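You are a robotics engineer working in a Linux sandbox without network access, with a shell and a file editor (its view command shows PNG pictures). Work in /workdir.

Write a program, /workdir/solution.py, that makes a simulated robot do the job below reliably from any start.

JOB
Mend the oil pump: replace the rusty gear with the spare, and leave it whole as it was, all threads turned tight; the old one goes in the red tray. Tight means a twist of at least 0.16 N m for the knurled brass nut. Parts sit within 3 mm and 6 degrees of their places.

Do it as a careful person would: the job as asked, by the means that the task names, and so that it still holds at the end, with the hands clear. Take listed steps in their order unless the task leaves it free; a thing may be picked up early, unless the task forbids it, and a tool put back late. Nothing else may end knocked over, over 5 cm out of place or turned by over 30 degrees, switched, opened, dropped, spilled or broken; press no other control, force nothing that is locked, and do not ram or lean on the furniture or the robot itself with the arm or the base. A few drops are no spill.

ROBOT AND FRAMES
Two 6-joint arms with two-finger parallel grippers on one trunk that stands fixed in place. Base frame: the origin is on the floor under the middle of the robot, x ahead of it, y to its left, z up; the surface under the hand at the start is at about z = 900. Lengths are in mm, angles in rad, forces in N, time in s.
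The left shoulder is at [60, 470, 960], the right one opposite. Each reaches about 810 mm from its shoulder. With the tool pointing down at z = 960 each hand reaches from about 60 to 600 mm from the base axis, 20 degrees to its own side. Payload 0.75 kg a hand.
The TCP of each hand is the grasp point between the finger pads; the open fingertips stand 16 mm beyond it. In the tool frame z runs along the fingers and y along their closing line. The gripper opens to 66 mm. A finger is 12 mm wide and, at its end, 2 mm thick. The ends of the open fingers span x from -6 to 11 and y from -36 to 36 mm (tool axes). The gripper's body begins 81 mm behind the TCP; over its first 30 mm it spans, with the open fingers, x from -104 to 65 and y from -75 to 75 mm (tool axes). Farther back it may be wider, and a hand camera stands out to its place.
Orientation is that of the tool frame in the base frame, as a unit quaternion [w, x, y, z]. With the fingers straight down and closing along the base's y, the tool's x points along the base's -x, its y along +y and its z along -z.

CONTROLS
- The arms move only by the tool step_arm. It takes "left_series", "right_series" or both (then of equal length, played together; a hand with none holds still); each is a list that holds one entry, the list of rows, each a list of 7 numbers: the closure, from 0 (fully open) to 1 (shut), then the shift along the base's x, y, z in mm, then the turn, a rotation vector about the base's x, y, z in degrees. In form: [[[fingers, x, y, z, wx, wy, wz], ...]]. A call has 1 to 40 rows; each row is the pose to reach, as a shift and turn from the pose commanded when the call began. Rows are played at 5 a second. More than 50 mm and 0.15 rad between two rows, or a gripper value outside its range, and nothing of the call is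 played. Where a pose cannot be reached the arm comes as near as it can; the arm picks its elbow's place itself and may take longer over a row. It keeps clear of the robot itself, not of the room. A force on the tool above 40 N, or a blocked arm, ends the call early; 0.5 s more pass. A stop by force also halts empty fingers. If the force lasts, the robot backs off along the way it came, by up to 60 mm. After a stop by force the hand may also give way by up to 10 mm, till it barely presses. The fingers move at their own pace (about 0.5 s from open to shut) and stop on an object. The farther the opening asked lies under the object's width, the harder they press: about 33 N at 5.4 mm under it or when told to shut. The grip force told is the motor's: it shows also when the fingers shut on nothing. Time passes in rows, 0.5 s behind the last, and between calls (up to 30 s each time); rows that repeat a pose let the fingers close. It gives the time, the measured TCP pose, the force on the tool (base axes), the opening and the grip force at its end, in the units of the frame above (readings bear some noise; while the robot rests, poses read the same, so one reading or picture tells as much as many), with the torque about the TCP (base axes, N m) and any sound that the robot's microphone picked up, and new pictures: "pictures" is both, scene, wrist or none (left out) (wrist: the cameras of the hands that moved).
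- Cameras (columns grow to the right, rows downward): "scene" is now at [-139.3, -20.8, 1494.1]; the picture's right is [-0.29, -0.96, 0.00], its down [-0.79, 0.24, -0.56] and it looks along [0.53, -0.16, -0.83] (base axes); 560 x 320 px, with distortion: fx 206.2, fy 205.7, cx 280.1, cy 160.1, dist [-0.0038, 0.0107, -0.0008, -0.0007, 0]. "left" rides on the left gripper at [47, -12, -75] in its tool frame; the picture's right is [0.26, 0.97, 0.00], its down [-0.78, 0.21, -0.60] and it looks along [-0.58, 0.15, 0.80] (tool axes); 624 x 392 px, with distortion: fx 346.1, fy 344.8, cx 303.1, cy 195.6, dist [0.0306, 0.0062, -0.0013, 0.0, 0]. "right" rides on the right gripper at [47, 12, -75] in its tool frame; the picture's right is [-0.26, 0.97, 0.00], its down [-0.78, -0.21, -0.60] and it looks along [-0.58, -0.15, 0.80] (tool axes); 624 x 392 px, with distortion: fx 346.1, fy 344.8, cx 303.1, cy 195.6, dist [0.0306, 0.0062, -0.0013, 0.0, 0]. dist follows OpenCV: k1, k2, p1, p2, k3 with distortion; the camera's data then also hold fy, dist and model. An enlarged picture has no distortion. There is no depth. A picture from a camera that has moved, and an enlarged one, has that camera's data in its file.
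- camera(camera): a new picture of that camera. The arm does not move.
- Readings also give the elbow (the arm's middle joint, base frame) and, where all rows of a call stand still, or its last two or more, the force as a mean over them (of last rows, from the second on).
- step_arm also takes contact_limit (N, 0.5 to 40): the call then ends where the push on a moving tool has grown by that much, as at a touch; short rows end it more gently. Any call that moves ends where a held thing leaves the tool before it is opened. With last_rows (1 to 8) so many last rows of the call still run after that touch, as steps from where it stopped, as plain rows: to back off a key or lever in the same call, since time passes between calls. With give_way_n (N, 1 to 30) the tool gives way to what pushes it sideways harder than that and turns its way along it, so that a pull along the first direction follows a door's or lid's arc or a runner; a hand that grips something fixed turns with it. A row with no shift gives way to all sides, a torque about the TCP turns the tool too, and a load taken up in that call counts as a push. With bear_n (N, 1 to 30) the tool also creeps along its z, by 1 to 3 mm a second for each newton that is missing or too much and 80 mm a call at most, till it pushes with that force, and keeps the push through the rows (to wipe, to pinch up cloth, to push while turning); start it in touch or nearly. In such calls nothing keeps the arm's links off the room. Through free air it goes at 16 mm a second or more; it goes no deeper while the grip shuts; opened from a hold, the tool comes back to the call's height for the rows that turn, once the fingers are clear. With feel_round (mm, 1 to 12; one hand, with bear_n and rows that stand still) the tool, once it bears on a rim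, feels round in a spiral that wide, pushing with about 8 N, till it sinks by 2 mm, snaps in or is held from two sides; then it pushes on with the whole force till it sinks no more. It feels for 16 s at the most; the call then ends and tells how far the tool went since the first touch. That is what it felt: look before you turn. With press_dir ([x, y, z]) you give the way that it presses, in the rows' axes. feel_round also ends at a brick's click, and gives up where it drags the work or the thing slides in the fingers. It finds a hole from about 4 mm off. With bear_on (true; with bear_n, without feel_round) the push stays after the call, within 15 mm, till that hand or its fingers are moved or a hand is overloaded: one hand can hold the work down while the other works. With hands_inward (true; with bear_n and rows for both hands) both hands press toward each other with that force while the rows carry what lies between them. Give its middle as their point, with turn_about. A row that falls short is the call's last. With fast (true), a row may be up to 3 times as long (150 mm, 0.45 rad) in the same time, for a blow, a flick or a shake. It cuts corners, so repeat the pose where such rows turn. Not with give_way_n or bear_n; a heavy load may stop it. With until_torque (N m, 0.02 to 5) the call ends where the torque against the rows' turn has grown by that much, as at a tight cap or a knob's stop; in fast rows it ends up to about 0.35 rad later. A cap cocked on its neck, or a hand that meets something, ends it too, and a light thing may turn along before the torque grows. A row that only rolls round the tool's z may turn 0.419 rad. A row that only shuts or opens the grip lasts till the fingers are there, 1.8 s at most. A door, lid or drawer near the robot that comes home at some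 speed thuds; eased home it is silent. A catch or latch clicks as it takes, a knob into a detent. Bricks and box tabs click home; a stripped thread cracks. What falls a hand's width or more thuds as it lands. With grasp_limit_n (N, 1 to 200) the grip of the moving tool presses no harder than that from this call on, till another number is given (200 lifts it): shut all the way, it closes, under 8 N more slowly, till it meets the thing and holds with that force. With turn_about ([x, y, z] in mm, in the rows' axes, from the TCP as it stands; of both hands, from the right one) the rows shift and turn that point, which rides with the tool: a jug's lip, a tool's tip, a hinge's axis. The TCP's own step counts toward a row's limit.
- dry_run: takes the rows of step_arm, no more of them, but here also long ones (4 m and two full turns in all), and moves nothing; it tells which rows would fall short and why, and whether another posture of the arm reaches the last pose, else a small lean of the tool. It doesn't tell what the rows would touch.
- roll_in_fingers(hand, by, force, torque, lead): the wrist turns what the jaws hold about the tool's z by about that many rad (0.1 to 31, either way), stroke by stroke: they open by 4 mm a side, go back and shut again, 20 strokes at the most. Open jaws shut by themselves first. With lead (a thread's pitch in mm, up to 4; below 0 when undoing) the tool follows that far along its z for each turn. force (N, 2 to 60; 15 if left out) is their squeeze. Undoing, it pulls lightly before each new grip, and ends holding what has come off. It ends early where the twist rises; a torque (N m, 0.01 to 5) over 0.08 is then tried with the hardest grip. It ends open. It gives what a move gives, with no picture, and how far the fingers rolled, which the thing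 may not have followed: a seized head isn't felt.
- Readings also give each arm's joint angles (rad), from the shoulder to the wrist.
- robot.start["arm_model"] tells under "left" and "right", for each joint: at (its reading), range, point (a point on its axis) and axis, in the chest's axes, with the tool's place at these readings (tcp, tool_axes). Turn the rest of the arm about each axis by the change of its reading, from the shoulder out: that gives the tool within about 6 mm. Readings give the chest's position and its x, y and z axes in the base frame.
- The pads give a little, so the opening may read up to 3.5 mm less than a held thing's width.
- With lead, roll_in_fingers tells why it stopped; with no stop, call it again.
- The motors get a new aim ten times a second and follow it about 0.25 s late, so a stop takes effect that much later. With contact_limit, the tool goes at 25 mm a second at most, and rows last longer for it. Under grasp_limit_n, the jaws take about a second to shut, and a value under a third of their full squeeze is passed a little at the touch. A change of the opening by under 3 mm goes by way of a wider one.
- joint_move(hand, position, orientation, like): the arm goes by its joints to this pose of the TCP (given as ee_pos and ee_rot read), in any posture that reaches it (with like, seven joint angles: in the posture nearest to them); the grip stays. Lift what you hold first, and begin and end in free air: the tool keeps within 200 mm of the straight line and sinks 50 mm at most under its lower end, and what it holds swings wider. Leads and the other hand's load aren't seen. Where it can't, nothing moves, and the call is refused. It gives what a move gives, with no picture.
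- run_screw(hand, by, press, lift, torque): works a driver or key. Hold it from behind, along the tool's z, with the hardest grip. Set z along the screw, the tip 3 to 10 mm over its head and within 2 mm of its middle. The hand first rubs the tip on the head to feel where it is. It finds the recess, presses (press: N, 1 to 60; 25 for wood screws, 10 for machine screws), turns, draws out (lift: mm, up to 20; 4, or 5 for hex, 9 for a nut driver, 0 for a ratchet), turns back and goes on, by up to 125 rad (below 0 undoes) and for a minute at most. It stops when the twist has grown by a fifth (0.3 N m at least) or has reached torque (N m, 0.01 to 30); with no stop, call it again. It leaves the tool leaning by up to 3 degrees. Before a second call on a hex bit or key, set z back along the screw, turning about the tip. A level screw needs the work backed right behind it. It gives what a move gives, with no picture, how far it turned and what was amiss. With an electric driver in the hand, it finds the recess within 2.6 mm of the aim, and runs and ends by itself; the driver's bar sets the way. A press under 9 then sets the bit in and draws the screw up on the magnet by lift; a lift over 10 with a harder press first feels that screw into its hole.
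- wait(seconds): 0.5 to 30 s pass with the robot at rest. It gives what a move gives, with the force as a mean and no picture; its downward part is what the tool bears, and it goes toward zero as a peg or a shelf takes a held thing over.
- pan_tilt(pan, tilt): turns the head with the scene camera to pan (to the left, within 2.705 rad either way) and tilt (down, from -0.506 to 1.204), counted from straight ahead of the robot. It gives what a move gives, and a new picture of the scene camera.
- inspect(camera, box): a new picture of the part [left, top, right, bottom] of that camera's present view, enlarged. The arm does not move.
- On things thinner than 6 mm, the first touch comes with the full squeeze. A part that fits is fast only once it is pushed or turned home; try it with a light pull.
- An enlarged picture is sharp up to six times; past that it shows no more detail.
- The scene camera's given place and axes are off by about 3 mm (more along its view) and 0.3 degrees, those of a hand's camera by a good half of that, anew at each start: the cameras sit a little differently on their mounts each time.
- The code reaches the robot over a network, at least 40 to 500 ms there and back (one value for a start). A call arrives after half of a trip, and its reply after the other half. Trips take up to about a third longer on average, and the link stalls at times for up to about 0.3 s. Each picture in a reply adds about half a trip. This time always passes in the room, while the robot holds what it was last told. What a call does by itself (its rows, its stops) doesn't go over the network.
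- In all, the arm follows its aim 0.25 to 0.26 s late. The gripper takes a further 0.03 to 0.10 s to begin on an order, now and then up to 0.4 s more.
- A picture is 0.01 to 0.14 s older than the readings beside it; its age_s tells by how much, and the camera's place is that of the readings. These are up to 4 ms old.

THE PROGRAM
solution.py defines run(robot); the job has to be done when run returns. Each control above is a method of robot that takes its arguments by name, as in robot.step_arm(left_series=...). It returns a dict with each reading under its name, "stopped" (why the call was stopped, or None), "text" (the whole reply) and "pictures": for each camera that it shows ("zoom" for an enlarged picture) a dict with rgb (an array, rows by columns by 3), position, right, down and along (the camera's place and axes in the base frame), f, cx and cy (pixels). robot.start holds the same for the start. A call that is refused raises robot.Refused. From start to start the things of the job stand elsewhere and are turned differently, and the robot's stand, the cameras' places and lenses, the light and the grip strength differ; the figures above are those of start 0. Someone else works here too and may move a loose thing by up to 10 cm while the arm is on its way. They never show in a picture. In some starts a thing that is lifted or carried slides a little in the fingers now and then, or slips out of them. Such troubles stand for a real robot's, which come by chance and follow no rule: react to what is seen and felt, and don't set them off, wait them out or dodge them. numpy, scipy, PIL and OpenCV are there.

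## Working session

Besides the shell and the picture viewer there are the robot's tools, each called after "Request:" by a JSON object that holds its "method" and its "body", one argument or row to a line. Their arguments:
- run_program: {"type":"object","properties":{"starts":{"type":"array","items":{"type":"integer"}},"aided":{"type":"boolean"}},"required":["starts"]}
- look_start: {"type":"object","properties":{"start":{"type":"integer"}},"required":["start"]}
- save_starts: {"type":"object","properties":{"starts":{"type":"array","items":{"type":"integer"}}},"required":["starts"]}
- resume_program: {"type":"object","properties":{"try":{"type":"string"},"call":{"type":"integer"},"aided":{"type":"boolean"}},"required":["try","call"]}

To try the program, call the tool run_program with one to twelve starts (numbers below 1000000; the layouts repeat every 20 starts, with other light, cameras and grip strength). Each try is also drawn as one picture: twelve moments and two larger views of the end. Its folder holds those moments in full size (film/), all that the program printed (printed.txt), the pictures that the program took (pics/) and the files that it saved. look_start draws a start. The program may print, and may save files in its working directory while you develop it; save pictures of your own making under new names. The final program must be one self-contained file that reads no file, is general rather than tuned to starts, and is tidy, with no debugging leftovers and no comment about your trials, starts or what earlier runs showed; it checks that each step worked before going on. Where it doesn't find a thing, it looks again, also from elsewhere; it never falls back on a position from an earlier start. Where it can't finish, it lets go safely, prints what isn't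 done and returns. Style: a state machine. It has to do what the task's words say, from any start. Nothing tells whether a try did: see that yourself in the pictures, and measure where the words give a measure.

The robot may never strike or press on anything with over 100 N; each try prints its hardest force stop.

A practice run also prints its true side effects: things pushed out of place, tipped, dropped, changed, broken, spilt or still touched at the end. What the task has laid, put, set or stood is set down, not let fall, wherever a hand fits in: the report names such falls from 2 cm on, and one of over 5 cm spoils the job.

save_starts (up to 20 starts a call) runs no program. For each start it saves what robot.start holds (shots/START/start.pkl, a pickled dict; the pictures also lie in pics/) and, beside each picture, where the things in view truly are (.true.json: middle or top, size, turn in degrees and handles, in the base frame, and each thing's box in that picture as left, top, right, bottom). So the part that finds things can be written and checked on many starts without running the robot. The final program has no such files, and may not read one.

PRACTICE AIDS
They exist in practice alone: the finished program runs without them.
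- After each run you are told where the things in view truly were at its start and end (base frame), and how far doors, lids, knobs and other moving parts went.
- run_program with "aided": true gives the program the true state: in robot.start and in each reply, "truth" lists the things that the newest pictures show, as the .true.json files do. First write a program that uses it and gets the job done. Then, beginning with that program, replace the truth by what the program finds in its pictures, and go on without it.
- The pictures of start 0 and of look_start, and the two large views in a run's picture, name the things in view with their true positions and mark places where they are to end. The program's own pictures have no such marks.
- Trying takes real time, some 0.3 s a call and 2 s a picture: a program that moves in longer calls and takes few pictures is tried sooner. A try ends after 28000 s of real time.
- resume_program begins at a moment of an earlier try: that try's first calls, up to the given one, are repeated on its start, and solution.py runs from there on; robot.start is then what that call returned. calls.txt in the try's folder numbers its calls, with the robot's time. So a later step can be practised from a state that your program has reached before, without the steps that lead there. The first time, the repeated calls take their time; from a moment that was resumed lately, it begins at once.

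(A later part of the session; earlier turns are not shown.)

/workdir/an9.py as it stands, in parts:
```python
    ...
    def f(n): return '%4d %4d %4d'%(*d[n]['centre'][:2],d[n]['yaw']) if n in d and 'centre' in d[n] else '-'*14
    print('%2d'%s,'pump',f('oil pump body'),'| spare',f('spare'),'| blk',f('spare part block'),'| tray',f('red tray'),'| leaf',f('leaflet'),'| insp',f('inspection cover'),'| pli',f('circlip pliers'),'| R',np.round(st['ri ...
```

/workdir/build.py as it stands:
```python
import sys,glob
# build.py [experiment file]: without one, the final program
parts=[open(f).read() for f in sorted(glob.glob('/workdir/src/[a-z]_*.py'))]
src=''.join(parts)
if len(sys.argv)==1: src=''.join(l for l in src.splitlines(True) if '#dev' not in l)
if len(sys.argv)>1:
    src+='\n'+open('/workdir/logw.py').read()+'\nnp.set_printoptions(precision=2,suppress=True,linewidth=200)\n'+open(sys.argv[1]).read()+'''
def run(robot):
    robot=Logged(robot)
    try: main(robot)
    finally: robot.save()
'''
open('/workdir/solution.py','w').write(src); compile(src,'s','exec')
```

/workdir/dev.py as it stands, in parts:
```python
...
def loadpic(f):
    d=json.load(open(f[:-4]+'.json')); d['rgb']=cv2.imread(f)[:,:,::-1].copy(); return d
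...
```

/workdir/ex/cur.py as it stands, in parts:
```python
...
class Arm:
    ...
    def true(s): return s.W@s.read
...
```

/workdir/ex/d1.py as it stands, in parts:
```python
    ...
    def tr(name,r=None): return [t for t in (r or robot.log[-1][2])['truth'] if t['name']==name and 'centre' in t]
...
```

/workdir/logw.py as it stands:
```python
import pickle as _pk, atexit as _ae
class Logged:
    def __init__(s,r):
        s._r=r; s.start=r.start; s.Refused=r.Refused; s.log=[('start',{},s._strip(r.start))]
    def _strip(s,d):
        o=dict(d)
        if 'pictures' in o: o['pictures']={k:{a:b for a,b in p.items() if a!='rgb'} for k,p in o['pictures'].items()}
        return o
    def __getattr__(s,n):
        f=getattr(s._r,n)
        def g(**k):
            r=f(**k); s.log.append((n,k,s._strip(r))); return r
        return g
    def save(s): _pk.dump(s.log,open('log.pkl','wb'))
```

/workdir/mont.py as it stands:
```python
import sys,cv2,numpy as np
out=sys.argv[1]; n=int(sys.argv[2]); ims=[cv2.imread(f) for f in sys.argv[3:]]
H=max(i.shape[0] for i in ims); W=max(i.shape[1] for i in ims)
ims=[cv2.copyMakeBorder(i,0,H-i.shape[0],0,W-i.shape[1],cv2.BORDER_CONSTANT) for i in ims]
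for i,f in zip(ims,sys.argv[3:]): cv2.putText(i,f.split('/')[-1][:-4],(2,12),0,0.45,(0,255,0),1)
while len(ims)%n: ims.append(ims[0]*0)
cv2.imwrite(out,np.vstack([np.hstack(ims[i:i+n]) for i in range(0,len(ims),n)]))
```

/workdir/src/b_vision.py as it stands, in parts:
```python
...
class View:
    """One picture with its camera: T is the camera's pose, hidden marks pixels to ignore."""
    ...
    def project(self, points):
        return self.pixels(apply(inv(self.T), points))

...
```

Request:
{"method": "run_program", "body": {
  "starts": [0,1,2,4,5,8,9,11,12,13,14,19],
  "aided": true
}}

```text
start 0: the program crashed; ended at 6 s after 3 calls; force stops 0; side effects: none; picture: runs/011_start0/film.png
truly, at the start (base frame, mm): oil pump body middle [429.0, -100.0, 932.0], turned -73.0 degrees; splined driving gear middle [424.0, -83.0, 952.0], turned -73.0 degrees; spare middle [369.0, 211.0, 924.0], turned 132.0 degrees; pump cover middle [429.0, -100.0, 957.0], turned -73.0 degrees; knurled brass nut middle [379.0, -61.0, 962.0], turned -73.0 degrees; knurled brass nut middle [448.0, -40.0, 962.0], turned -73.0 degrees; knurled brass nut middle [410.0, -160.0, 962.0], turned -73.0 degrees; knurled brass nut middle [479.0, -139.0, 962.0], turned -73.0 degrees; red tray top [579.0, 141.0, 904.0], turned -94.0 degrees; spare part block middle [367.0, 99.0, 909.0], turned -97.0 degrees; pliers handle middle [541.0, -62.0, 906.0], turned to -0.0 degrees (shut 0.0, open 14.0); red tray middle [579.0, 141.0, 915.0], turned -94.0 degrees; circlip pliers middle [571.0, -81.0, 905.0], turned -90.0 degrees; neutral switch middle [639.0, -146.0, 910.0], turned -135.0 degrees; inspection cover middle [400.0, 460.0, 904.0], turned -90.0 degrees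; breather middle [642.0, -167.0, 907.0], turned 37.0 degrees
truly, at the end (base frame, mm): oil pump body middle [429.0, -100.0, 932.0], turned -73.0 degrees; splined driving gear middle [424.0, -83.0, 952.0], turned -73.0 degrees; spare middle [369.0, 211.0, 924.0], turned 132.0 degrees; pump cover middle [429.0, -100.0, 957.0], turned -73.0 degrees; knurled brass nut middle [379.0, -61.0, 962.0], turned -73.0 degrees; knurled brass nut middle [448.0, -40.0, 962.0], turned -73.0 degrees; knurled brass nut middle [410.0, -160.0, 962.0], turned -73.0 degrees; knurled brass nut middle [479.0, -139.0, 962.0], turned -73.0 degrees; red tray top [579.0, 141.0, 904.0], turned -94.0 degrees; inspection cover middle [400.0, 460.0, 904.0], turned -90.0 degrees; leaflet middle [566.0, -451.0, 1033.0], turned -89.0 degrees; soak pan middle [615.0, 385.0, 925.0], turned -90.0 degrees; gauge lifter middle [680.0, 541.0, 1011.0], slid to -0.0 (shut 0.0, open 20.0)
truly, parts that move: pliers handle turns from 0 (shut) to 14 (open) degrees: -0 at the start, -0 to -0 on the way, -0 at the end; gauge lifter slides from 0 (shut) to 20 (open) mm: -0 at the start, -0 to -0 on the way, -0 at the end
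Traceback (most recent call last):
  File "solution.py", line 633, in run
    try: main(robot)
         ~~~~^^^^^^^
  File "solution.py", line 613, in main
    pump,spare,tray=[np.array(tr(n,r)[0]['centre']) for n in ('oil pump body','spare','red tray')]
                              ~~~~~~~^^^
IndexError: list index out of range

start 1: the program crashed; ended at 5 s after 3 calls; force stops 0; side effects: none; picture: runs/011_start1/film.png
truly, at the start (base frame, mm): oil pump body middle [463.0, -118.0, 932.0], turned -102.0 degrees; splined driving gear middle [467.0, -100.0, 952.0], turned -102.0 degrees; spare middle [434.0, 172.0, 922.0], turned -100.0 degrees; pump cover middle [463.0, -118.0, 957.0], turned -102.0 degrees; knurled brass nut middle [439.0, -60.0, 962.0], turned -102.0 degrees; knurled brass nut middle [509.0, -74.0, 962.0], turned -102.0 degrees; knurled brass nut middle [417.0, -161.0, 962.0], turned -102.0 degrees; knurled brass nut middle [488.0, -176.0, 962.0], turned -102.0 degrees; red tray top [618.0, 168.0, 904.0], turned -73.0 degrees; spare part block middle [422.0, 93.0, 909.0], turned -76.0 degrees; steel tongs middle [466.0, -936.0, 908.0], turned -90.0 degrees; leaflet middle [588.0, -462.0, 1033.0], turned -88.0 degrees; red tray middle [618.0, 168.0, 915.0], turned -73.0 degrees; pliers handle middle [591.0, -62.0, 906.0], turned to -0.0 degrees (shut 0.0, open 14.0)
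truly, at the end (base frame, mm): oil pump body middle [463.0, -118.0, 932.0], turned -102.0 degrees; splined driving gear middle [467.0, -100.0, 952.0], turned -102.0 degrees; spare middle [434.0, 172.0, 922.0], turned -100.0 degrees; pump cover middle [463.0, -118.0, 957.0], turned -102.0 degrees; knurled brass nut middle [439.0, -60.0, 962.0], turned -102.0 degrees; knurled brass nut middle [509.0, -74.0, 962.0], turned -102.0 degrees; knurled brass nut middle [417.0, -161.0, 962.0], turned -102.0 degrees; knurled brass nut middle [488.0, -176.0, 962.0], turned -102.0 degrees; red tray top [618.0, 168.0, 904.0], turned -73.0 degrees; inspection cover middle [450.0, 460.0, 904.0], turned -90.0 degrees; leaflet middle [588.0, -462.0, 1033.0], turned -88.0 degrees
truly, parts that move: pliers handle turns from 0 (shut) to 14 (open) degrees: -0 at the start, -0 to -0 on the way, -0 at the end
Traceback (most recent call last):
  File "solution.py", line 633, in run
    try: main(robot)
         ~~~~^^^^^^^
  File "solution.py", line 613, in main
    pump,spare,tray=[np.array(tr(n,r)[0]['centre']) for n in ('oil pump body','spare','red tray')]
                              ~~~~~~~^^^
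IndexError: list index out of range

start 2: the program crashed; ended at 6 s after 3 calls; force stops 0; side effects: none; picture: runs/011_start2/film.png
truly, at the start (base frame, mm): oil pump body middle [421.0, -118.0, 932.0], turned -86.0 degrees; splined driving gear middle [420.0, -100.0, 952.0], turned -86.0 degrees; spare middle [361.0, 205.0, 924.0], turned -103.0 degrees; pump cover middle [421.0, -118.0, 957.0], turned -86.0 degrees; knurled brass nut middle [382.0, -69.0, 962.0], turned -86.0 degrees; knurled brass nut middle [454.0, -64.0, 962.0], turned -86.0 degrees; knurled brass nut middle [388.0, -173.0, 962.0], turned -86.0 degrees; knurled brass nut middle [460.0, -168.0, 962.0], turned -86.0 degrees; red tray top [580.0, 150.0, 904.0], turned -108.0 degrees; spare part block middle [353.0, 107.0, 909.0], turned -85.0 degrees; steel tongs middle [416.0, -936.0, 908.0], turned -90.0 degrees; red tray middle [580.0, 150.0, 915.0], turned -108.0 degrees; pliers handle middle [541.0, -62.0, 906.0], turned to -0.0 degrees (shut 0.0, open 14.0); leaflet middle [550.0, -447.0, 1033.0], turned -92.0 degrees; circlip pliers middle [571.0, -81.0, 905.0], turned -90.0 degrees
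truly, at the end (base frame, mm): oil pump body middle [421.0, -118.0, 932.0], turned -86.0 degrees; splined driving gear middle [420.0, -100.0, 952.0], turned -86.0 degrees; spare middle [361.0, 205.0, 924.0], turned -103.0 degrees; pump cover middle [421.0, -118.0, 957.0], turned -86.0 degrees; knurled brass nut middle [382.0, -69.0, 962.0], turned -86.0 degrees; knurled brass nut middle [454.0, -64.0, 962.0], turned -86.0 degrees; knurled brass nut middle [388.0, -173.0, 962.0], turned -86.0 degrees; knurled brass nut middle [460.0, -168.0, 962.0], turned -86.0 degrees; red tray top [580.0, 150.0, 904.0], turned -108.0 degrees; inspection cover middle [400.0, 460.0, 904.0], turned -90.0 degrees; leaflet middle [550.0, -447.0, 1033.0], turned -92.0 degrees; soak pan middle [615.0, 385.0, 925.0], turned -90.0 degrees; spare part block middle [353.0, 107.0, 909.0], turned -85.0 degrees; gauge lifter middle [680.0, 541.0, 1011.0], slid to -0.0 (shut 0.0, open 20.0)
truly, parts that move: pliers handle turns from 0 (shut) to 14 (open) degrees: -0 at the start, -0 to -0 on the way, -0 at the end; gauge lifter slides from 0 (shut) to 20 (open) mm: -0 at the start, -0 to -0 on the way, -0 at the end
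Traceback (most recent call last):
  File "solution.py", line 633, in run
    try: main(robot)
         ~~~~^^^^^^^
  File "solution.py", line 613, in main
    pump,spare,tray=[np.array(tr(n,r)[0]['centre']) for n in ('oil pump body','spare','red tray')]
                              ~~~~~~~^^^
IndexError: list index out of range

start 4: the program ran to its end; ended at 17 s after 15 calls; force stops 0; side effects: none; picture: runs/011_start4/film.png
truly, at the start (base frame, mm): oil pump body middle [370.0, -130.0, 932.0], turned -89.0 degrees; splined driving gear middle [369.0, -112.0, 952.0], turned -89.0 degrees; spare middle [332.0, 94.0, 924.0], turned -134.0 degrees; pump cover middle [370.0, -130.0, 957.0], turned -89.0 degrees; knurled brass nut middle [333.0, -78.0, 962.0], turned -89.0 degrees; knurled brass nut middle [405.0, -77.0, 962.0], turned -89.0 degrees; knurled brass nut middle [335.0, -182.0, 962.0], turned -89.0 degrees; knurled brass nut middle [407.0, -181.0, 962.0], turned -89.0 degrees; red tray top [548.0, 217.0, 904.0], turned -82.0 degrees; spare part block middle [372.0, 232.0, 909.0], turned -94.0 degrees; leaflet middle [569.0, -342.0, 1033.0], turned -90.0 degrees; pliers handle middle [542.0, 37.0, 906.0], turned to -0.0 degrees (shut 0.0, open 14.0); red tray middle [548.0, 217.0, 915.0], turned -82.0 degrees; circlip pliers middle [571.0, 19.0, 905.0], turned -90.0 degrees; cap nut middle [643.0, -102.0, 904.0], turned -90.0 degrees; washer middle [640.0, -88.0, 901.0], turned -90.0 degrees
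truly, at the end (base frame, mm): oil pump body middle [370.0, -130.0, 932.0], turned -89.0 degrees; splined driving gear middle [369.0, -112.0, 952.0], turned -89.0 degrees; spare middle [332.0, 94.0, 924.0], turned -134.0 degrees; pump cover middle [370.0, -130.0, 957.0], turned -89.0 degrees; knurled brass nut middle [333.0, -78.0, 962.0], turned -89.0 degrees; knurled brass nut middle [405.0, -77.0, 962.0], turned -89.0 degrees; knurled brass nut middle [335.0, -182.0, 962.0], turned -89.0 degrees; knurled brass nut middle [407.0, -181.0, 962.0], turned -89.0 degrees; red tray top [548.0, 217.0, 904.0], turned -82.0 degrees; red tray middle [548.0, 217.0, 915.0], turned -82.0 degrees; spare part block middle [372.0, 232.0, 909.0], turned -94.0 degrees; pliers handle middle [542.0, 37.0, 906.0], turned to -0.0 degrees (shut 0.0, open 14.0); circlip pliers middle [571.0, 19.0, 905.0], turned -90.0 degrees; pump drive gear middle [661.0, 4.0, 907.0], turned -96.0 degrees; pump ring gear middle [666.0, 4.0, 907.0], turned -95.0 degrees; soak pan middle [615.0, 485.0, 925.0], turned -90.0 degrees
truly, parts that move: pliers handle turns from 0 (shut) to 14 (open) degrees: -0 at the start, -0 to -0 on the way, -0 at the end; spanners drawer slides from 0 (shut) to 400 (open) mm: 0 at the start, 0 to 0 on the way, 0 at the end
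left 0.0 [ 1.6 -2.7 -3.7]
left 0.0 [-0.1 -0.3 -2.2]
10.0 [ 2.25 -3.89 -4.5 ]

start 5: the program ran to its end; ended at 14 s after 15 calls; force stops 0; side effects: none; picture: runs/011_start5/film.png
truly, at the start (base frame, mm): oil pump body middle [334.0, -28.0, 932.0], turned -104.0 degrees; splined driving gear middle [339.0, -10.0, 952.0], turned -104.0 degrees; spare middle [471.0, 51.0, 924.0], turned -155.0 degrees; pump cover middle [334.0, -28.0, 957.0], turned -104.0 degrees; knurled brass nut middle [312.0, 32.0, 962.0], turned -104.0 degrees; knurled brass nut middle [382.0, 14.0, 962.0], turned -104.0 degrees; knurled brass nut middle [287.0, -69.0, 962.0], turned -104.0 degrees; knurled brass nut middle [356.0, -87.0, 962.0], turned -104.0 degrees; red tray top [507.0, 184.0, 904.0], turned -76.0 degrees; spare part block middle [332.0, 187.0, 909.0], turned -82.0 degrees; pliers handle middle [491.0, -12.0, 906.0], turned to -0.0 degrees (shut 0.0, open 14.0); red tray middle [507.0, 184.0, 915.0], turned -76.0 degrees; circlip pliers middle [521.0, -31.0, 905.0], turned -90.0 degrees; neutral switch middle [589.0, -96.0, 910.0], turned -135.0 degrees; breather middle [592.0, -117.0, 907.0], turned 37.0 degrees; washer middle [590.0, -138.0, 901.0], turned -90.0 degrees
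truly, at the end (base frame, mm): oil pump body middle [334.0, -28.0, 932.0], turned -104.0 degrees; splined driving gear middle [339.0, -10.0, 952.0], turned -104.0 degrees; spare middle [471.0, 51.0, 924.0], turned -155.0 degrees; pump cover middle [334.0, -28.0, 957.0], turned -104.0 degrees; knurled brass nut middle [312.0, 32.0, 962.0], turned -104.0 degrees; knurled brass nut middle [382.0, 14.0, 962.0], turned -104.0 degrees; knurled brass nut middle [287.0, -69.0, 962.0], turned -104.0 degrees; knurled brass nut middle [356.0, -87.0, 962.0], turned -104.0 degrees; red tray top [507.0, 184.0, 904.0], turned -76.0 degrees; red tray middle [507.0, 184.0, 915.0], turned -76.0 degrees; spare part block middle [332.0, 187.0, 909.0], turned -82.0 degrees; pliers handle middle [491.0, -12.0, 906.0], turned to -0.0 degrees (shut 0.0, open 14.0); circlip pliers middle [521.0, -31.0, 905.0], turned -90.0 degrees; soak pan middle [565.0, 435.0, 925.0], turned -90.0 degrees; leaflet middle [503.0, -418.0, 1033.0], turned -91.0 degrees; pump housing middle [718.0, 47.0, 918.0], turned -90.0 degrees
truly, parts that move: pliers handle turns from 0 (shut) to 14 (open) degrees: -0 at the start, -0 to -0 on the way, -0 at the end; spanners drawer slides from 0 (shut) to 400 (open) mm: 0 at the start, 0 to 0 on the way, 0 at the end; gauge lifter slides from 0 (shut) to 20 (open) mm: -0 at the start, -0 to -0 on the way, -0 at the end
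left 20.0 [ 3.7 -1.8 -4.4]
left 14.999999999999998 [ 1.8  0.4 -0.6]
0.0 [-2.95  0.57  5.9 ]

start 8: the program crashed; ended at 5 s after 3 calls; force stops 0; side effects: none; picture: runs/011_start8/film.png
truly, at the start (base frame, mm): oil pump body middle [338.0, -126.0, 932.0], turned -102.0 degrees; splined driving gear middle [341.0, -108.0, 952.0], turned -102.0 degrees; spare middle [464.0, -27.0, 924.0], turned 174.0 degrees; pump cover middle [338.0, -126.0, 957.0], turned -102.0 degrees; knurled brass nut middle [313.0, -68.0, 962.0], turned -102.0 degrees; knurled brass nut middle [383.0, -82.0, 962.0], turned -102.0 degrees; knurled brass nut middle [292.0, -170.0, 962.0], turned -102.0 degrees; knurled brass nut middle [362.0, -184.0, 962.0], turned -102.0 degrees; red tray top [508.0, 109.0, 904.0], turned -63.0 degrees; gauge needle middle [602.0, 517.0, 1063.0], turned to -0.0 degrees (shut 0.0, open 270.0); inspection cover middle [350.0, 410.0, 904.0], turned -90.0 degrees; gauge lifter middle [630.0, 491.0, 1011.0], slid to -0.0 (shut 0.0, open 20.0); soak pan middle [565.0, 335.0, 925.0], turned -90.0 degrees; pliers handle middle [491.0, -113.0, 906.0], turned to -0.0 degrees (shut 0.0, open 14.0); dial gauge middle [645.0, 510.0, 1005.0], turned -90.0 degrees; circlip pliers middle [521.0, -131.0, 905.0], turned -90.0 degrees
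truly, at the end (base frame, mm): oil pump body middle [338.0, -126.0, 932.0], turned -102.0 degrees; splined driving gear middle [341.0, -108.0, 952.0], turned -102.0 degrees; spare middle [464.0, -27.0, 924.0], turned 174.0 degrees; pump cover middle [338.0, -126.0, 957.0], turned -102.0 degrees; knurled brass nut middle [313.0, -68.0, 962.0], turned -102.0 degrees; knurled brass nut middle [383.0, -82.0, 962.0], turned -102.0 degrees; knurled brass nut middle [292.0, -170.0, 962.0], turned -102.0 degrees; knurled brass nut middle [362.0, -184.0, 962.0], turned -102.0 degrees; red tray top [508.0, 109.0, 904.0], turned -63.0 degrees; inspection cover middle [350.0, 410.0, 904.0], turned -90.0 degrees; leaflet middle [509.0, -522.0, 1033.0], turned -88.0 degrees; gauge needle middle [602.0, 517.0, 1063.0], turned to -0.0 degrees (shut 0.0, open 270.0); gauge lifter middle [630.0, 491.0, 1011.0], slid to -0.0 (shut 0.0, open 20.0); soak pan middle [565.0, 335.0, 925.0], turned -90.0 degrees; dial gauge middle [645.0, 510.0, 1005.0], turned -90.0 degrees; spare part block middle [345.0, 94.0, 909.0], turned -110.0 degrees
truly, parts that move: gauge needle turns from 0 (shut) to 270 (open) degrees: -0 at the start, -0 to -0 on the way, -0 at the end; gauge lifter slides from 0 (shut) to 20 (open) mm: -0 at the start, -0 to -0 on the way, -0 at the end; pliers handle turns from 0 (shut) to 14 (open) degrees: -0 at the start, -0 to -0 on the way, -0 at the end
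Traceback (most recent call last):
  File "solution.py", line 633, in run
    try: main(robot)
         ~~~~^^^^^^^
  File "solution.py", line 613, in main
    pump,spare,tray=[np.array(tr(n,r)[0]['centre']) for n in ('oil pump body','spare','red tray')]
                              ~~~~~~~^^^
IndexError: list index out of range

start 9: the program crashed; ended at 5 s after 3 calls; force stops 0; side effects: none; picture: runs/011_start9/film.png
truly, at the start (base frame, mm): oil pump body middle [455.0, -123.0, 932.0], turned -86.0 degrees; splined driving gear middle [454.0, -105.0, 952.0], turned -86.0 degrees; spare middle [357.0, 44.0, 924.0], turned 114.0 degrees; pump cover middle [455.0, -123.0, 957.0], turned -86.0 degrees; knurled brass nut middle [416.0, -73.0, 962.0], turned -86.0 degrees; knurled brass nut middle [487.0, -68.0, 962.0], turned -86.0 degrees; knurled brass nut middle [422.0, -177.0, 962.0], turned -86.0 degrees; knurled brass nut middle [494.0, -172.0, 962.0], turned -86.0 degrees; red tray top [601.0, 124.0, 904.0], turned -81.0 degrees; spare part block middle [453.0, 46.0, 909.0], turned -92.0 degrees; red tray middle [601.0, 124.0, 915.0], turned -81.0 degrees; inspection cover middle [450.0, 410.0, 904.0], turned -90.0 degrees; pliers handle middle [591.0, -113.0, 906.0], turned to -0.0 degrees (shut 0.0, open 14.0); leaflet middle [605.0, -497.0, 1033.0], turned -91.0 degrees; steel tongs middle [465.0, -986.0, 908.0], turned -90.0 degrees
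truly, at the end (base frame, mm): oil pump body middle [455.0, -123.0, 932.0], turned -86.0 degrees; splined driving gear middle [454.0, -105.0, 952.0], turned -86.0 degrees; spare middle [357.0, 44.0, 924.0], turned 114.0 degrees; pump cover middle [455.0, -123.0, 957.0], turned -86.0 degrees; knurled brass nut middle [416.0, -73.0, 962.0], turned -86.0 degrees; knurled brass nut middle [487.0, -68.0, 962.0], turned -86.0 degrees; knurled brass nut middle [422.0, -177.0, 962.0], turned -86.0 degrees; knurled brass nut middle [494.0, -172.0, 962.0], turned -86.0 degrees; red tray top [601.0, 124.0, 904.0], turned -81.0 degrees; inspection cover middle [450.0, 410.0, 904.0], turned -90.0 degrees; leaflet middle [605.0, -497.0, 1033.0], turned -91.0 degrees
truly, parts that move: pliers handle turns from 0 (shut) to 14 (open) degrees: -0 at the start, -0 to -0 on the way, -0 at the end
Traceback (most recent call last):
  File "solution.py", line 633, in run
    try: main(robot)
         ~~~~^^^^^^^
  File "solution.py", line 613, in main
    pump,spare,tray=[np.array(tr(n,r)[0]['centre']) for n in ('oil pump body','spare','red tray')]
                              ~~~~~~~^^^
IndexError: list index out of range

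start 11: the program crashed; ended at 5 s after 3 calls; force stops 0; side effects: none; picture: runs/011_start11/film.png
truly, at the start (base frame, mm): oil pump body middle [443.0, -92.0, 932.0], turned -81.0 degrees; splined driving gear middle [440.0, -75.0, 952.0], turned -81.0 degrees; spare middle [290.0, -131.0, 924.0], turned -157.0 degrees; pump cover middle [443.0, -92.0, 957.0], turned -81.0 degrees; knurled brass nut middle [399.0, -47.0, 962.0], turned -81.0 degrees; knurled brass nut middle [470.0, -35.0, 962.0], turned -81.0 degrees; knurled brass nut middle [415.0, -149.0, 962.0], turned -81.0 degrees; knurled brass nut middle [486.0, -138.0, 962.0], turned -81.0 degrees; red tray top [586.0, 160.0, 904.0], turned -62.0 degrees; inspection cover middle [400.0, 460.0, 904.0], turned -90.0 degrees; pliers handle middle [541.0, -63.0, 906.0], turned to -0.0 degrees (shut 0.0, open 14.0); spare part block middle [414.0, 129.0, 909.0], turned -98.0 degrees; soak pan middle [615.0, 385.0, 925.0], turned -90.0 degrees; gauge lifter middle [680.0, 541.0, 1011.0], slid to -0.0 (shut 0.0, open 20.0); circlip pliers middle [571.0, -81.0, 905.0], turned -90.0 degrees; leaflet middle [543.0, -439.0, 1033.0], turned -89.0 degrees
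truly, at the end (base frame, mm): oil pump body middle [443.0, -92.0, 932.0], turned -81.0 degrees; splined driving gear middle [440.0, -75.0, 952.0], turned -81.0 degrees; spare middle [290.0, -131.0, 924.0], turned -157.0 degrees; pump cover middle [443.0, -92.0, 957.0], turned -81.0 degrees; knurled brass nut middle [399.0, -47.0, 962.0], turned -81.0 degrees; knurled brass nut middle [470.0, -35.0, 962.0], turned -81.0 degrees; knurled brass nut middle [415.0, -149.0, 962.0], turned -81.0 degrees; knurled brass nut middle [486.0, -138.0, 962.0], turned -81.0 degrees; red tray top [586.0, 160.0, 904.0], turned -62.0 degrees; inspection cover middle [400.0, 460.0, 904.0], turned -90.0 degrees; leaflet middle [543.0, -439.0, 1033.0], turned -89.0 degrees; soak pan middle [615.0, 385.0, 925.0], turned -90.0 degrees; spare part block middle [414.0, 129.0, 909.0], turned -98.0 degrees; gauge lifter middle [680.0, 541.0, 1011.0], slid to -0.0 (shut 0.0, open 20.0)
truly, parts that move: pliers handle turns from 0 (shut) to 14 (open) degrees: -0 at the start, -0 to -0 on the way, -0 at the end; gauge lifter slides from 0 (shut) to 20 (open) mm: -0 at the start, -0 to -0 on the way, -0 at the end
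Traceback (most recent call last):
  File "solution.py", line 633, in run
    try: main(robot)
         ~~~~^^^^^^^
  File "solution.py", line 613, in main
    pump,spare,tray=[np.array(tr(n,r)[0]['centre']) for n in ('oil pump body','spare','red tray')]
                              ~~~~~~~^^^
IndexError: list index out of range

start 12: the program crashed; ended at 5 s after 3 calls; force stops 0; side effects: none; picture: runs/011_start12/film.png
truly, at the start (base frame, mm): oil pump body middle [376.0, -130.0, 932.0], turned -83.0 degrees; splined driving gear middle [374.0, -112.0, 952.0], turned -83.0 degrees; spare middle [511.0, -37.0, 924.0], turned 48.0 degrees; pump cover middle [376.0, -130.0, 957.0], turned -83.0 degrees; knurled brass nut middle [334.0, -83.0, 962.0], turned -83.0 degrees; knurled brass nut middle [406.0, -74.0, 962.0], turned -83.0 degrees; knurled brass nut middle [346.0, -186.0, 962.0], turned -83.0 degrees; knurled brass nut middle [418.0, -178.0, 962.0], turned -83.0 degrees; red tray top [552.0, 113.0, 904.0], turned -89.0 degrees; spare part block middle [373.0, 129.0, 909.0], turned -75.0 degrees; pliers handle middle [541.0, -62.0, 906.0], turned to -0.0 degrees (shut 0.0, open 14.0); red tray middle [552.0, 113.0, 915.0], turned -89.0 degrees; circlip pliers middle [571.0, -81.0, 905.0], turned -90.0 degrees; neutral switch middle [639.0, -146.0, 910.0], turned -135.0 degrees; breather middle [642.0, -167.0, 907.0], turned 37.0 degrees; washer middle [640.0, -188.0, 901.0], turned -90.0 degrees
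truly, at the end (base frame, mm): oil pump body middle [376.0, -130.0, 932.0], turned -83.0 degrees; splined driving gear middle [374.0, -112.0, 952.0], turned -83.0 degrees; spare middle [511.0, -37.0, 924.0], turned 48.0 degrees; pump cover middle [376.0, -130.0, 957.0], turned -83.0 degrees; knurled brass nut middle [334.0, -83.0, 962.0], turned -83.0 degrees; knurled brass nut middle [406.0, -74.0, 962.0], turned -83.0 degrees; knurled brass nut middle [346.0, -186.0, 962.0], turned -83.0 degrees; knurled brass nut middle [418.0, -178.0, 962.0], turned -83.0 degrees; red tray top [552.0, 113.0, 904.0], turned -89.0 degrees; inspection cover middle [400.0, 460.0, 904.0], turned -90.0 degrees; leaflet middle [553.0, -473.0, 1033.0], turned -92.0 degrees; spare part block middle [373.0, 129.0, 909.0], turned -75.0 degrees; soak pan middle [615.0, 385.0, 925.0], turned -90.0 degrees; gauge lifter middle [680.0, 541.0, 1011.0], slid to -0.0 (shut 0.0, open 20.0)
truly, parts that move: pliers handle turns from 0 (shut) to 14 (open) degrees: -0 at the start, -0 to -0 on the way, -0 at the end; gauge lifter slides from 0 (shut) to 20 (open) mm: -0 at the start, -0 to -0 on the way, -0 at the end
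Traceback (most recent call last):
  File "solution.py", line 633, in run
    try: main(robot)
         ~~~~^^^^^^^
  File "solution.py", line 613, in main
    pump,spare,tray=[np.array(tr(n,r)[0]['centre']) for n in ('oil pump body','spare','red tray')]
                              ~~~~~~~^^^
IndexError: list index out of range

start 13: the program crashed; ended at 6 s after 3 calls; force stops 0; side effects: none; picture: runs/011_start13/film.png
truly, at the start (base frame, mm): oil pump body middle [366.0, -34.0, 932.0], turned -88.0 degrees; splined driving gear middle [365.0, -16.0, 952.0], turned -88.0 degrees; spare middle [493.0, -27.0, 924.0], turned -179.0 degrees; pump cover middle [366.0, -34.0, 957.0], turned -88.0 degrees; knurled brass nut middle [328.0, 17.0, 962.0], turned -88.0 degrees; knurled brass nut middle [400.0, 19.0, 962.0], turned -88.0 degrees; knurled brass nut middle [331.0, -87.0, 962.0], turned -88.0 degrees; knurled brass nut middle [403.0, -85.0, 962.0], turned -88.0 degrees; red tray top [589.0, 249.0, 904.0], turned -114.0 degrees; spare part block middle [421.0, 203.0, 909.0], turned -61.0 degrees; pliers handle middle [541.0, 38.0, 906.0], turned to -0.0 degrees (shut 0.0, open 14.0); circlip pliers middle [571.0, 19.0, 905.0], turned -90.0 degrees; red tray middle [589.0, 249.0, 915.0], turned -114.0 degrees; leaflet middle [556.0, -367.0, 1033.0], turned -90.0 degrees; neutral switch middle [639.0, -46.0, 910.0], turned -135.0 degrees; washer middle [640.0, -88.0, 901.0], turned -90.0 degrees
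truly, at the end (base frame, mm): oil pump body middle [366.0, -34.0, 932.0], turned -88.0 degrees; splined driving gear middle [365.0, -16.0, 952.0], turned -88.0 degrees; spare middle [493.0, -27.0, 924.0], turned -179.0 degrees; pump cover middle [366.0, -34.0, 957.0], turned -88.0 degrees; knurled brass nut middle [328.0, 17.0, 962.0], turned -88.0 degrees; knurled brass nut middle [400.0, 19.0, 962.0], turned -88.0 degrees; knurled brass nut middle [331.0, -87.0, 962.0], turned -88.0 degrees; knurled brass nut middle [403.0, -85.0, 962.0], turned -88.0 degrees; red tray top [589.0, 249.0, 904.0], turned -114.0 degrees; inspection cover middle [400.0, 560.0, 904.0], turned -90.0 degrees; leaflet middle [556.0, -367.0, 1033.0], turned -90.0 degrees; spare part block middle [421.0, 203.0, 909.0], turned -61.0 degrees; soak pan middle [615.0, 485.0, 925.0], turned -90.0 degrees; spanners drawer middle [460.0, -500.0, 740.0], slid to 0.0 (shut 0.0, open 400.0)
truly, parts that move: pliers handle turns from 0 (shut) to 14 (open) degrees: -0 at the start, -0 to -0 on the way, -0 at the end; spanners drawer slides from 0 (shut) to 400 (open) mm: 0 at the start, 0 to 0 on the way, 0 at the end
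Traceback (most recent call last):
  File "solution.py", line 633, in run
    try: main(robot)
         ~~~~^^^^^^^
  File "solution.py", line 613, in main
    pump,spare,tray=[np.array(tr(n,r)[0]['centre']) for n in ('oil pump body','spare','red tray')]
                              ~~~~~~~^^^
IndexError: list index out of range

start 14: the program crashed; ended at 4 s after 3 calls; force stops 0; side effects: none; picture: runs/011_start14/film.png
truly, at the start (base frame, mm): oil pump body middle [351.0, -158.0, 932.0], turned -103.0 degrees; splined driving gear middle [355.0, -140.0, 952.0], turned -103.0 degrees; spare middle [260.0, 63.0, 924.0], turned -126.0 degrees; pump cover middle [351.0, -158.0, 957.0], turned -103.0 degrees; knurled brass nut middle [327.0, -99.0, 962.0], turned -103.0 degrees; knurled brass nut middle [397.0, -115.0, 962.0], turned -103.0 degrees; knurled brass nut middle [304.0, -200.0, 962.0], turned -103.0 degrees; knurled brass nut middle [374.0, -216.0, 962.0], turned -103.0 degrees; red tray top [517.0, 83.0, 904.0], turned -107.0 degrees; gauge needle middle [602.0, 517.0, 1063.0], turned to -0.0 degrees (shut 0.0, open 270.0); inspection cover middle [350.0, 410.0, 904.0], turned -90.0 degrees; gauge lifter middle [630.0, 491.0, 1011.0], slid to -0.0 (shut 0.0, open 20.0); soak pan middle [565.0, 335.0, 925.0], turned -90.0 degrees; pliers handle middle [491.0, -112.0, 906.0], turned to -0.0 degrees (shut 0.0, open 14.0); dial gauge middle [645.0, 510.0, 1005.0], turned -90.0 degrees; circlip pliers middle [521.0, -131.0, 905.0], turned -90.0 degrees
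truly, at the end (base frame, mm): oil pump body middle [351.0, -158.0, 932.0], turned -103.0 degrees; splined driving gear middle [355.0, -140.0, 952.0], turned -103.0 degrees; spare middle [260.0, 63.0, 924.0], turned -126.0 degrees; pump cover middle [351.0, -158.0, 957.0], turned -103.0 degrees; knurled brass nut middle [327.0, -99.0, 962.0], turned -103.0 degrees; knurled brass nut middle [397.0, -115.0, 962.0], turned -103.0 degrees; knurled brass nut middle [304.0, -200.0, 962.0], turned -103.0 degrees; knurled brass nut middle [374.0, -216.0, 962.0], turned -103.0 degrees; red tray top [517.0, 83.0, 904.0], turned -107.0 degrees; inspection cover middle [350.0, 410.0, 904.0], turned -90.0 degrees; leaflet middle [489.0, -518.0, 1033.0], turned -88.0 degrees; gauge needle middle [602.0, 517.0, 1063.0], turned to -0.0 degrees (shut 0.0, open 270.0); bolted input shaft middle [635.0, -484.0, 1112.0], turned to 0.0 degrees (shut 0.0, open 360.0); gauge lifter middle [630.0, 491.0, 1011.0], slid to -0.0 (shut 0.0, open 20.0); soak pan middle [565.0, 335.0, 925.0], turned -90.0 degrees; dial gauge middle [645.0, 510.0, 1005.0], turned -90.0 degrees
truly, parts that move: gauge needle turns from 0 (shut) to 270 (open) degrees: -0 at the start, -0 to -0 on the way, -0 at the end; gauge lifter slides from 0 (shut) to 20 (open) mm: -0 at the start, -0 to -0 on the way, -0 at the end; pliers handle turns from 0 (shut) to 14 (open) degrees: -0 at the start, -0 to -0 on the way, -0 at the end; bolted input shaft turns from 0 (shut) to 360 (open) degrees: 0 at the start, 0 to 0 on the way, 0 at the end
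Traceback (most recent call last):
  File "solution.py", line 633, in run
    try: main(robot)
         ~~~~^^^^^^^
  File "solution.py", line 613, in main
    pump,spare,tray=[np.array(tr(n,r)[0]['centre']) for n in ('oil pump body','spare','red tray')]
                              ~~~~~~~^^^
IndexError: list index out of range

start 19: the program crashed; ended at 7 s after 3 calls; force stops 0; side effects: none; picture: runs/011_start19/film.png
truly, at the start (base frame, mm): oil pump body middle [445.0, -127.0, 932.0], turned -81.0 degrees; splined driving gear middle [442.0, -109.0, 952.0], turned -81.0 degrees; spare middle [368.0, 40.0, 922.0], turned 129.0 degrees; pump cover middle [445.0, -127.0, 957.0], turned -81.0 degrees; knurled brass nut middle [400.0, -81.0, 962.0], turned -81.0 degrees; knurled brass nut middle [471.0, -70.0, 962.0], turned -81.0 degrees; knurled brass nut middle [418.0, -184.0, 962.0], turned -81.0 degrees; knurled brass nut middle [489.0, -172.0, 962.0], turned -81.0 degrees; red tray top [625.0, 149.0, 904.0], turned -111.0 degrees; spare part block middle [438.0, 84.0, 909.0], turned -84.0 degrees; pliers handle middle [591.0, -63.0, 906.0], turned to -0.0 degrees (shut 0.0, open 14.0); steel tongs middle [465.0, -936.0, 908.0], turned -90.0 degrees; red tray middle [625.0, 149.0, 915.0], turned -111.0 degrees; circlip pliers middle [621.0, -81.0, 905.0], turned -90.0 degrees; leaflet middle [593.0, -459.0, 1033.0], turned -91.0 degrees
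truly, at the end (base frame, mm): oil pump body middle [445.0, -127.0, 932.0], turned -81.0 degrees; splined driving gear middle [442.0, -109.0, 952.0], turned -81.0 degrees; spare middle [368.0, 40.0, 922.0], turned 129.0 degrees; pump cover middle [445.0, -127.0, 957.0], turned -81.0 degrees; knurled brass nut middle [400.0, -81.0, 962.0], turned -81.0 degrees; knurled brass nut middle [471.0, -70.0, 962.0], turned -81.0 degrees; knurled brass nut middle [418.0, -184.0, 962.0], turned -81.0 degrees; knurled brass nut middle [489.0, -172.0, 962.0], turned -81.0 degrees; red tray top [625.0, 149.0, 904.0], turned -111.0 degrees; inspection cover middle [450.0, 460.0, 904.0], turned -90.0 degrees; leaflet middle [593.0, -459.0, 1033.0], turned -91.0 degrees
truly, parts that move: pliers handle turns from 0 (shut) to 14 (open) degrees: -0 at the start, -0 to -0 on the way, -0 at the end
Traceback (most recent call last):
  File "solution.py", line 633, in run
    try: main(robot)
         ~~~~^^^^^^^
  File "solution.py", line 613, in main
    pump,spare,tray=[np.array(tr(n,r)[0]['centre']) for n in ('oil pump body','spare','red tray')]
                              ~~~~~~~^^^
IndexError: list index out of range
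```

```bash
cd /workdir && python3 - <<'E'
s=open('ex/d1.py').read()
s=s.replace("pump,spare,tray=[np.array(tr(n,r)[0]['centre']) for n in ('oil pump body','spare','red tray')]","pump,spare,tray=[np.array(TRUTH[min(TRUTH,key=lambda k:np.abs(np.array(TRUTH[k][3])-robot.start['right_ee_pos'][:2]).sum()+np.abs(np.array(TRUTH[k][4])-robot.start['left_ee_pos'][:2]).sum())][i]) for i in range(3)]")
import json,glob,pickle
T={}
for k in range(20):
    d={}
    for f in glob.glob(f'shots/{k}/pics/*.true.json'):
        j=json.load(open(f)); j=j if isinstance(j,list) else j.get('things',j)
        for t in j:
            if 'centre' in t: d.setdefault(t['name'],t)
    st=pickle.load(open(f'shots/{k}/start.pkl','rb'))
    T[k]=[d[n]['centre'] for n in ('oil pump body','spare','red tray')]+[list(st['right_ee_pos'][:2]),list(st['left_ee_pos'][:2])]
open('ex/d1.py','w').write('TRUTH=%r\n'%T+s)
E
python3 build.py ex/d1.py; R=runs/011_start4/pics; ls $R/*.png; python3 mont.py v/a.png 3 $(ls $R/*.png | tail -9)
```

```text
runs/011_start4/pics/000_left.png
runs/011_start4/pics/000_right.png
runs/011_start4/pics/000_scene.png
runs/011_start4/pics/003_scene.png
runs/011_start4/pics/004_zoom.png
runs/011_start4/pics/005_zoom.png
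runs/011_start4/pics/006_zoom.png
runs/011_start4/pics/007_zoom.png
runs/011_start4/pics/008_zoom.png
runs/011_start4/pics/011_left.png
runs/011_start4/pics/013_left.png
runs/011_start4/pics/017_left.pngTraceback (most recent call last):
  File "<stdin>", line 12, in <module>
KeyError: 'red tray'
```

View /workdir/v/a.png

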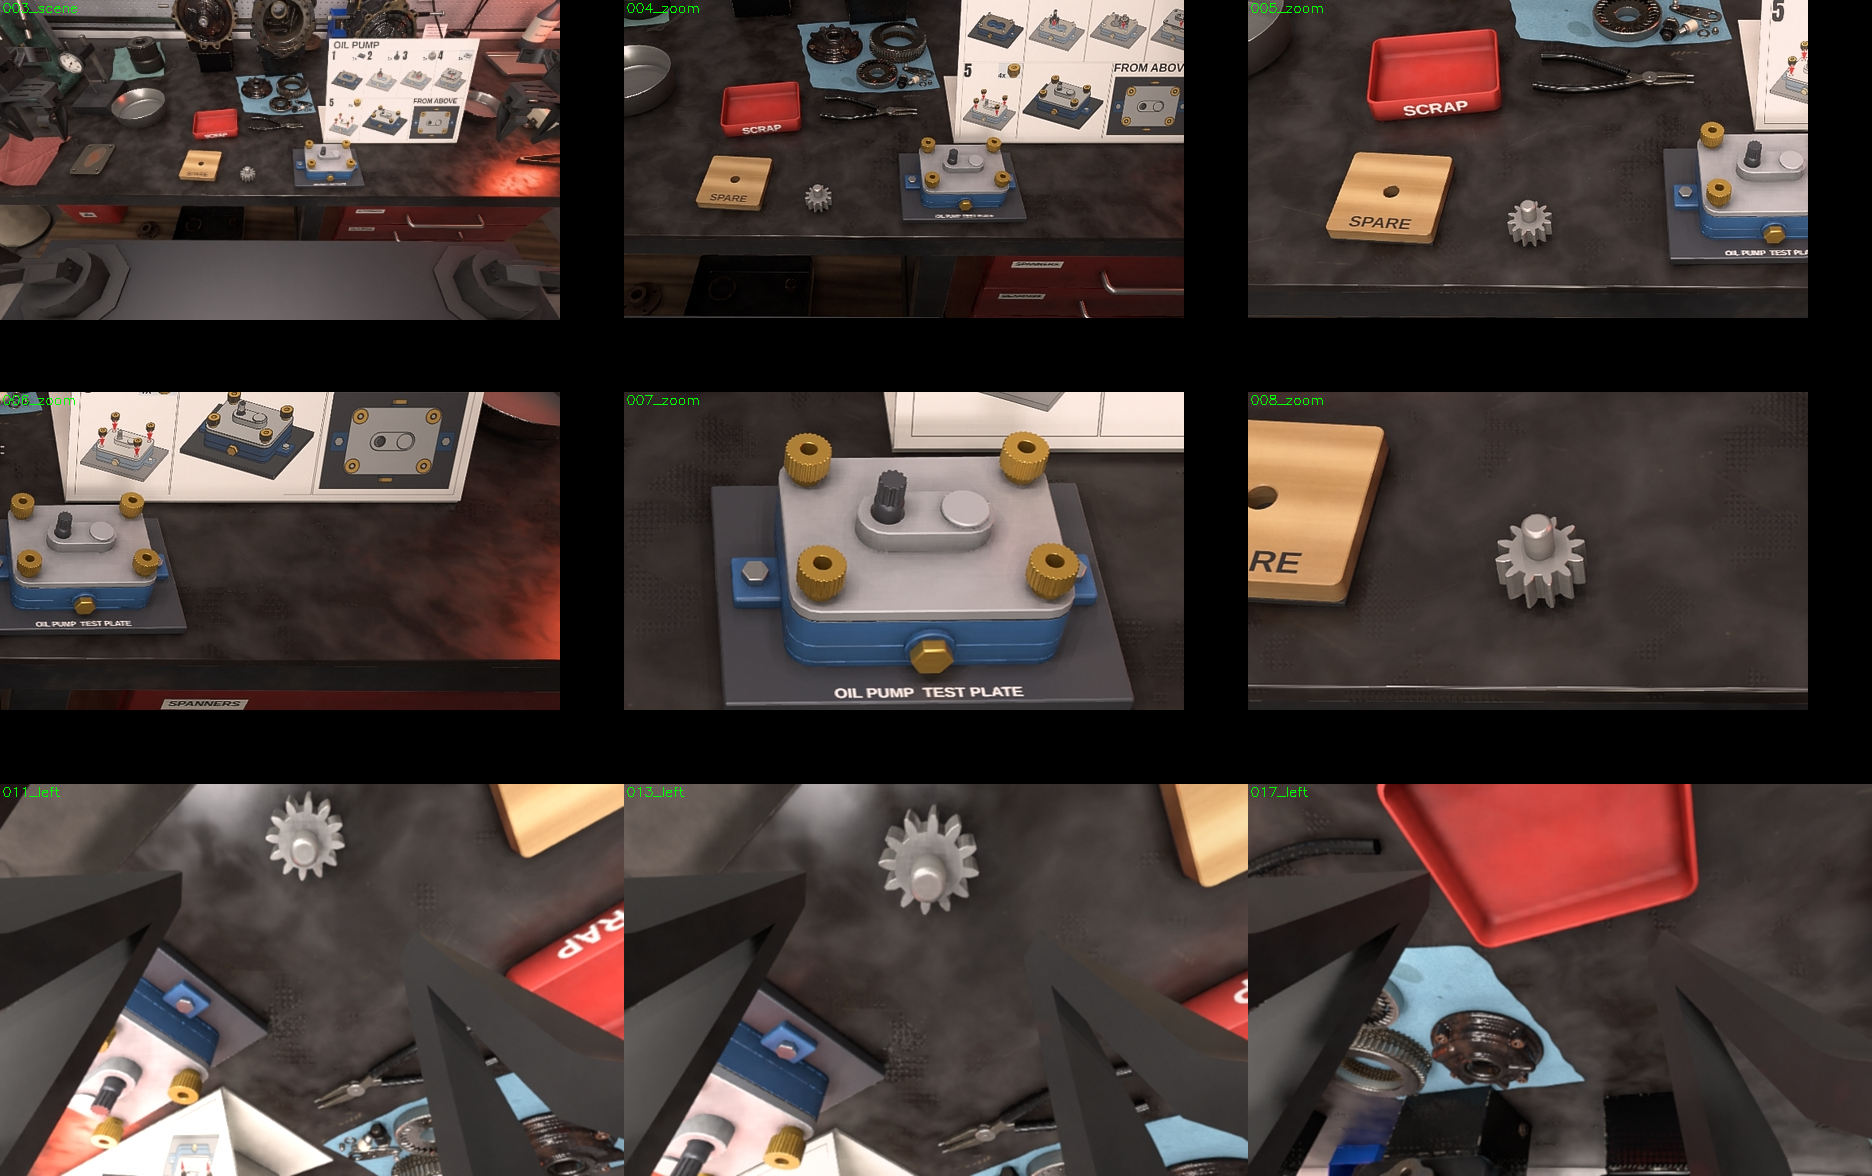

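```bash
cd /workdir && python3 - <<'E'
import json,glob,pickle
j=json.load(open(glob.glob('shots/1/pics/*scene.true.json')[0])); j=j if isinstance(j,list) else j.get('things',j)
print([t for t in j if t['name'] in('red tray','spare','leaflet')])
s=open('ex/d1.py').read()
s=s.replace("pump,spare,tray=[np.array(tr(n,r)[0]['centre']) for n in ('oil pump body','spare','red tray')]","pump,spare,tray=[np.array(TRUTH[min(TRUTH,key=lambda k:np.abs(np.array(TRUTH[k][3])-robot.start['right_ee_pos'][:2]).sum()+np.abs(np.array(TRUTH[k][4])-robot.start['left_ee_pos'][:2]).sum())][i]) for i in range(3)]")
T={}; full={}
for k in range(20):
    d={}
    for f in glob.glob(f'shots/{k}/pics/*.true.json'):
        j=json.load(open(f)); j=j if isinstance(j,list) else j.get('things',j)
        for t in j:
            if 'centre' not in t and 'top' in t: t['centre']=t['top']
            if 'centre' in t: d.setdefault(t['name'],t)
    st=pickle.load(open(f'shots/{k}/start.pkl','rb')); full[k]=d
    T[k]=[d[n]['centre'] for n in ('oil pump body','spare','red tray')]+[list(map(float,st['right_ee_pos'][:2])),list(map(float,st['left_ee_pos'][:2]))]
pickle.dump(full,open('truth.pkl','wb'))
open('ex/d1.py','w').write('TRUTH=%r\n'%T+s)
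E
python3 build.py ex/d1.py
cat > an10.py <<'E'
exec(open('dev.py').read())
TR=pickle.load(open('truth.pkl','rb'))
ims=[]
for run in sorted(glob.glob('runs/011_*')):
    k=int(run.split('start')[1]); v=View(loadpic(run+'/pics/003_scene.png'))
    xs=np.arange(100,460,2.); ys=np.arange(-450,300,5.)
    G=np.stack(np.meshgrid(xs,ys,indexing='ij'),-1); uv=v.project(np.dstack([G,np.full(G.shape[:2],900.)])).astype(np.float32)
    im=cv2.remap(v.rgb,uv[...,0],uv[...,1],cv2.INTER_LINEAR); pr=np.median(im.mean(2),1)
    print('%2d'%k,' '.join('%3d'%p for p in pr[30:115:2]))
E
python3 an10.py
```

```text
[{'name': 'spare', 'centre': [434.0, 172.0, 922.0], 'size': [41.0, 41.0, 48.0], 'yaw': -100.0, 'tilt': 40, 'foot_top_z': [887.0, 956.0], 'box': [194, 156, 209, 171]}, {'name': 'red tray', 'top': [618.0, 168.0, 904.0], 'size': [126.0, 96.0], 'yaw': -73.0}, {'name': 'leaflet', 'centre': [588.0, -462.0, 1033.0], 'size': [420.0, 193.0, 265.0], 'yaw': -88.0, 'tilt': 0, 'foot_top_z': [900.0, 1165.0], 'box': [319, 41, 461, 146]}, {'name': 'red tray', 'centre': [618.0, 168.0, 915.0], 'size': [140.0, 110.0, 30.0], 'yaw': -73.0, 'tilt': 0, 'foot_top_z': [900.0, 930.0], 'box': [186, 113, 223, 143]}]
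 0  27  25  24  26  27  28  26  25  26  31  33  33  33  34  35  36  40  44  44  41  44  44  44  44  44  43  40  43  69  70  67  66  66  68  69  70  70  70  70  70  67  67  66
 1  33  33  34  33  32  29  29  28  31  37  44  45  44  47  50  53  43  47  45  45  46  46  46  47  44  44  49  48  49  49  49  47  46  46  46  46  45  44  40  49  88  75  71
11  26  25  23  21  22  25  26  24  22  23  28  30  30  31  32  32  33  36  40  41  36  36  39  39  39  39  38  37  35  38  57  66  61  62  63  65  66  67  66  66  66  65  63
12  18  17  16  17  17  19  19  17  18  21  22  22  24  25  27  27  30  34  35  31  31  34  33  33  33  32  32  30  33  57  55  50  50  51  53  53  53  52  52  54  54  53  54
13  33  32  33  32  32  32  32  32  32  33  34  37  39  38  41  41  45  48  47  45  45  45  45  45  44  43  38  46  70  77  68  70  71  71  72  76  78  78  77  75  74  73  73
14  18  15  16  21  21  18  16  16  15  25  30  29  29  29  23  17  62  49  48  49  51  52  53  53  53  52  51  51  51  50  49  49  50  51  51  51  51  52  53  54  57  58  58
19  29  28  26  24  26  26  25  24  23  22  23  27  30  34  31  31  34  38  37  34  35  32  33  33  33  34  34  33  31  34  35  36  37  36  35  34  33  33  33  32  31  36  52
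 2  31  28  27  26  27  29  30  28  26  29  33  34  34  35  37  38  38  42  47  43  42  43  46  45  45  45  44  42  36  98  73  69  70  71  73  75  77  78  78  78  75  73  71
 4  24  22  23  22  23  24  24  24  25  25  25  27  29  30  32  34  36  39  39  38  35  36  38  37  36  36  35  30  41  64  54  53  51  53  53  53  54  56  55  54  52  53  56
 5  25  26  26  26  28  29  29  28  27  26  37  39  39  39  38  37  39  71  64  61  63  64  65  66  66  66  66  65  64  62  61  62  64  66  68  69  68  68  68  69  71  72  75
 8  19  20  19  18  19  23  22  20  18  19  29  34  34  34  33  32  36  51  59  56  55  55  56  58  58  59  59  58  57  56  55  55  54  55  58  59  60  60  60  61  62  62  64
 9  28  27  23  25  26  27  26  23  24  23  25  27  30  31  31  32  36  34  32  33  36  35  34  33  36  37  32  32  35  38  37  36  38  37  36  36  35  35  35  34  31  37  51
```

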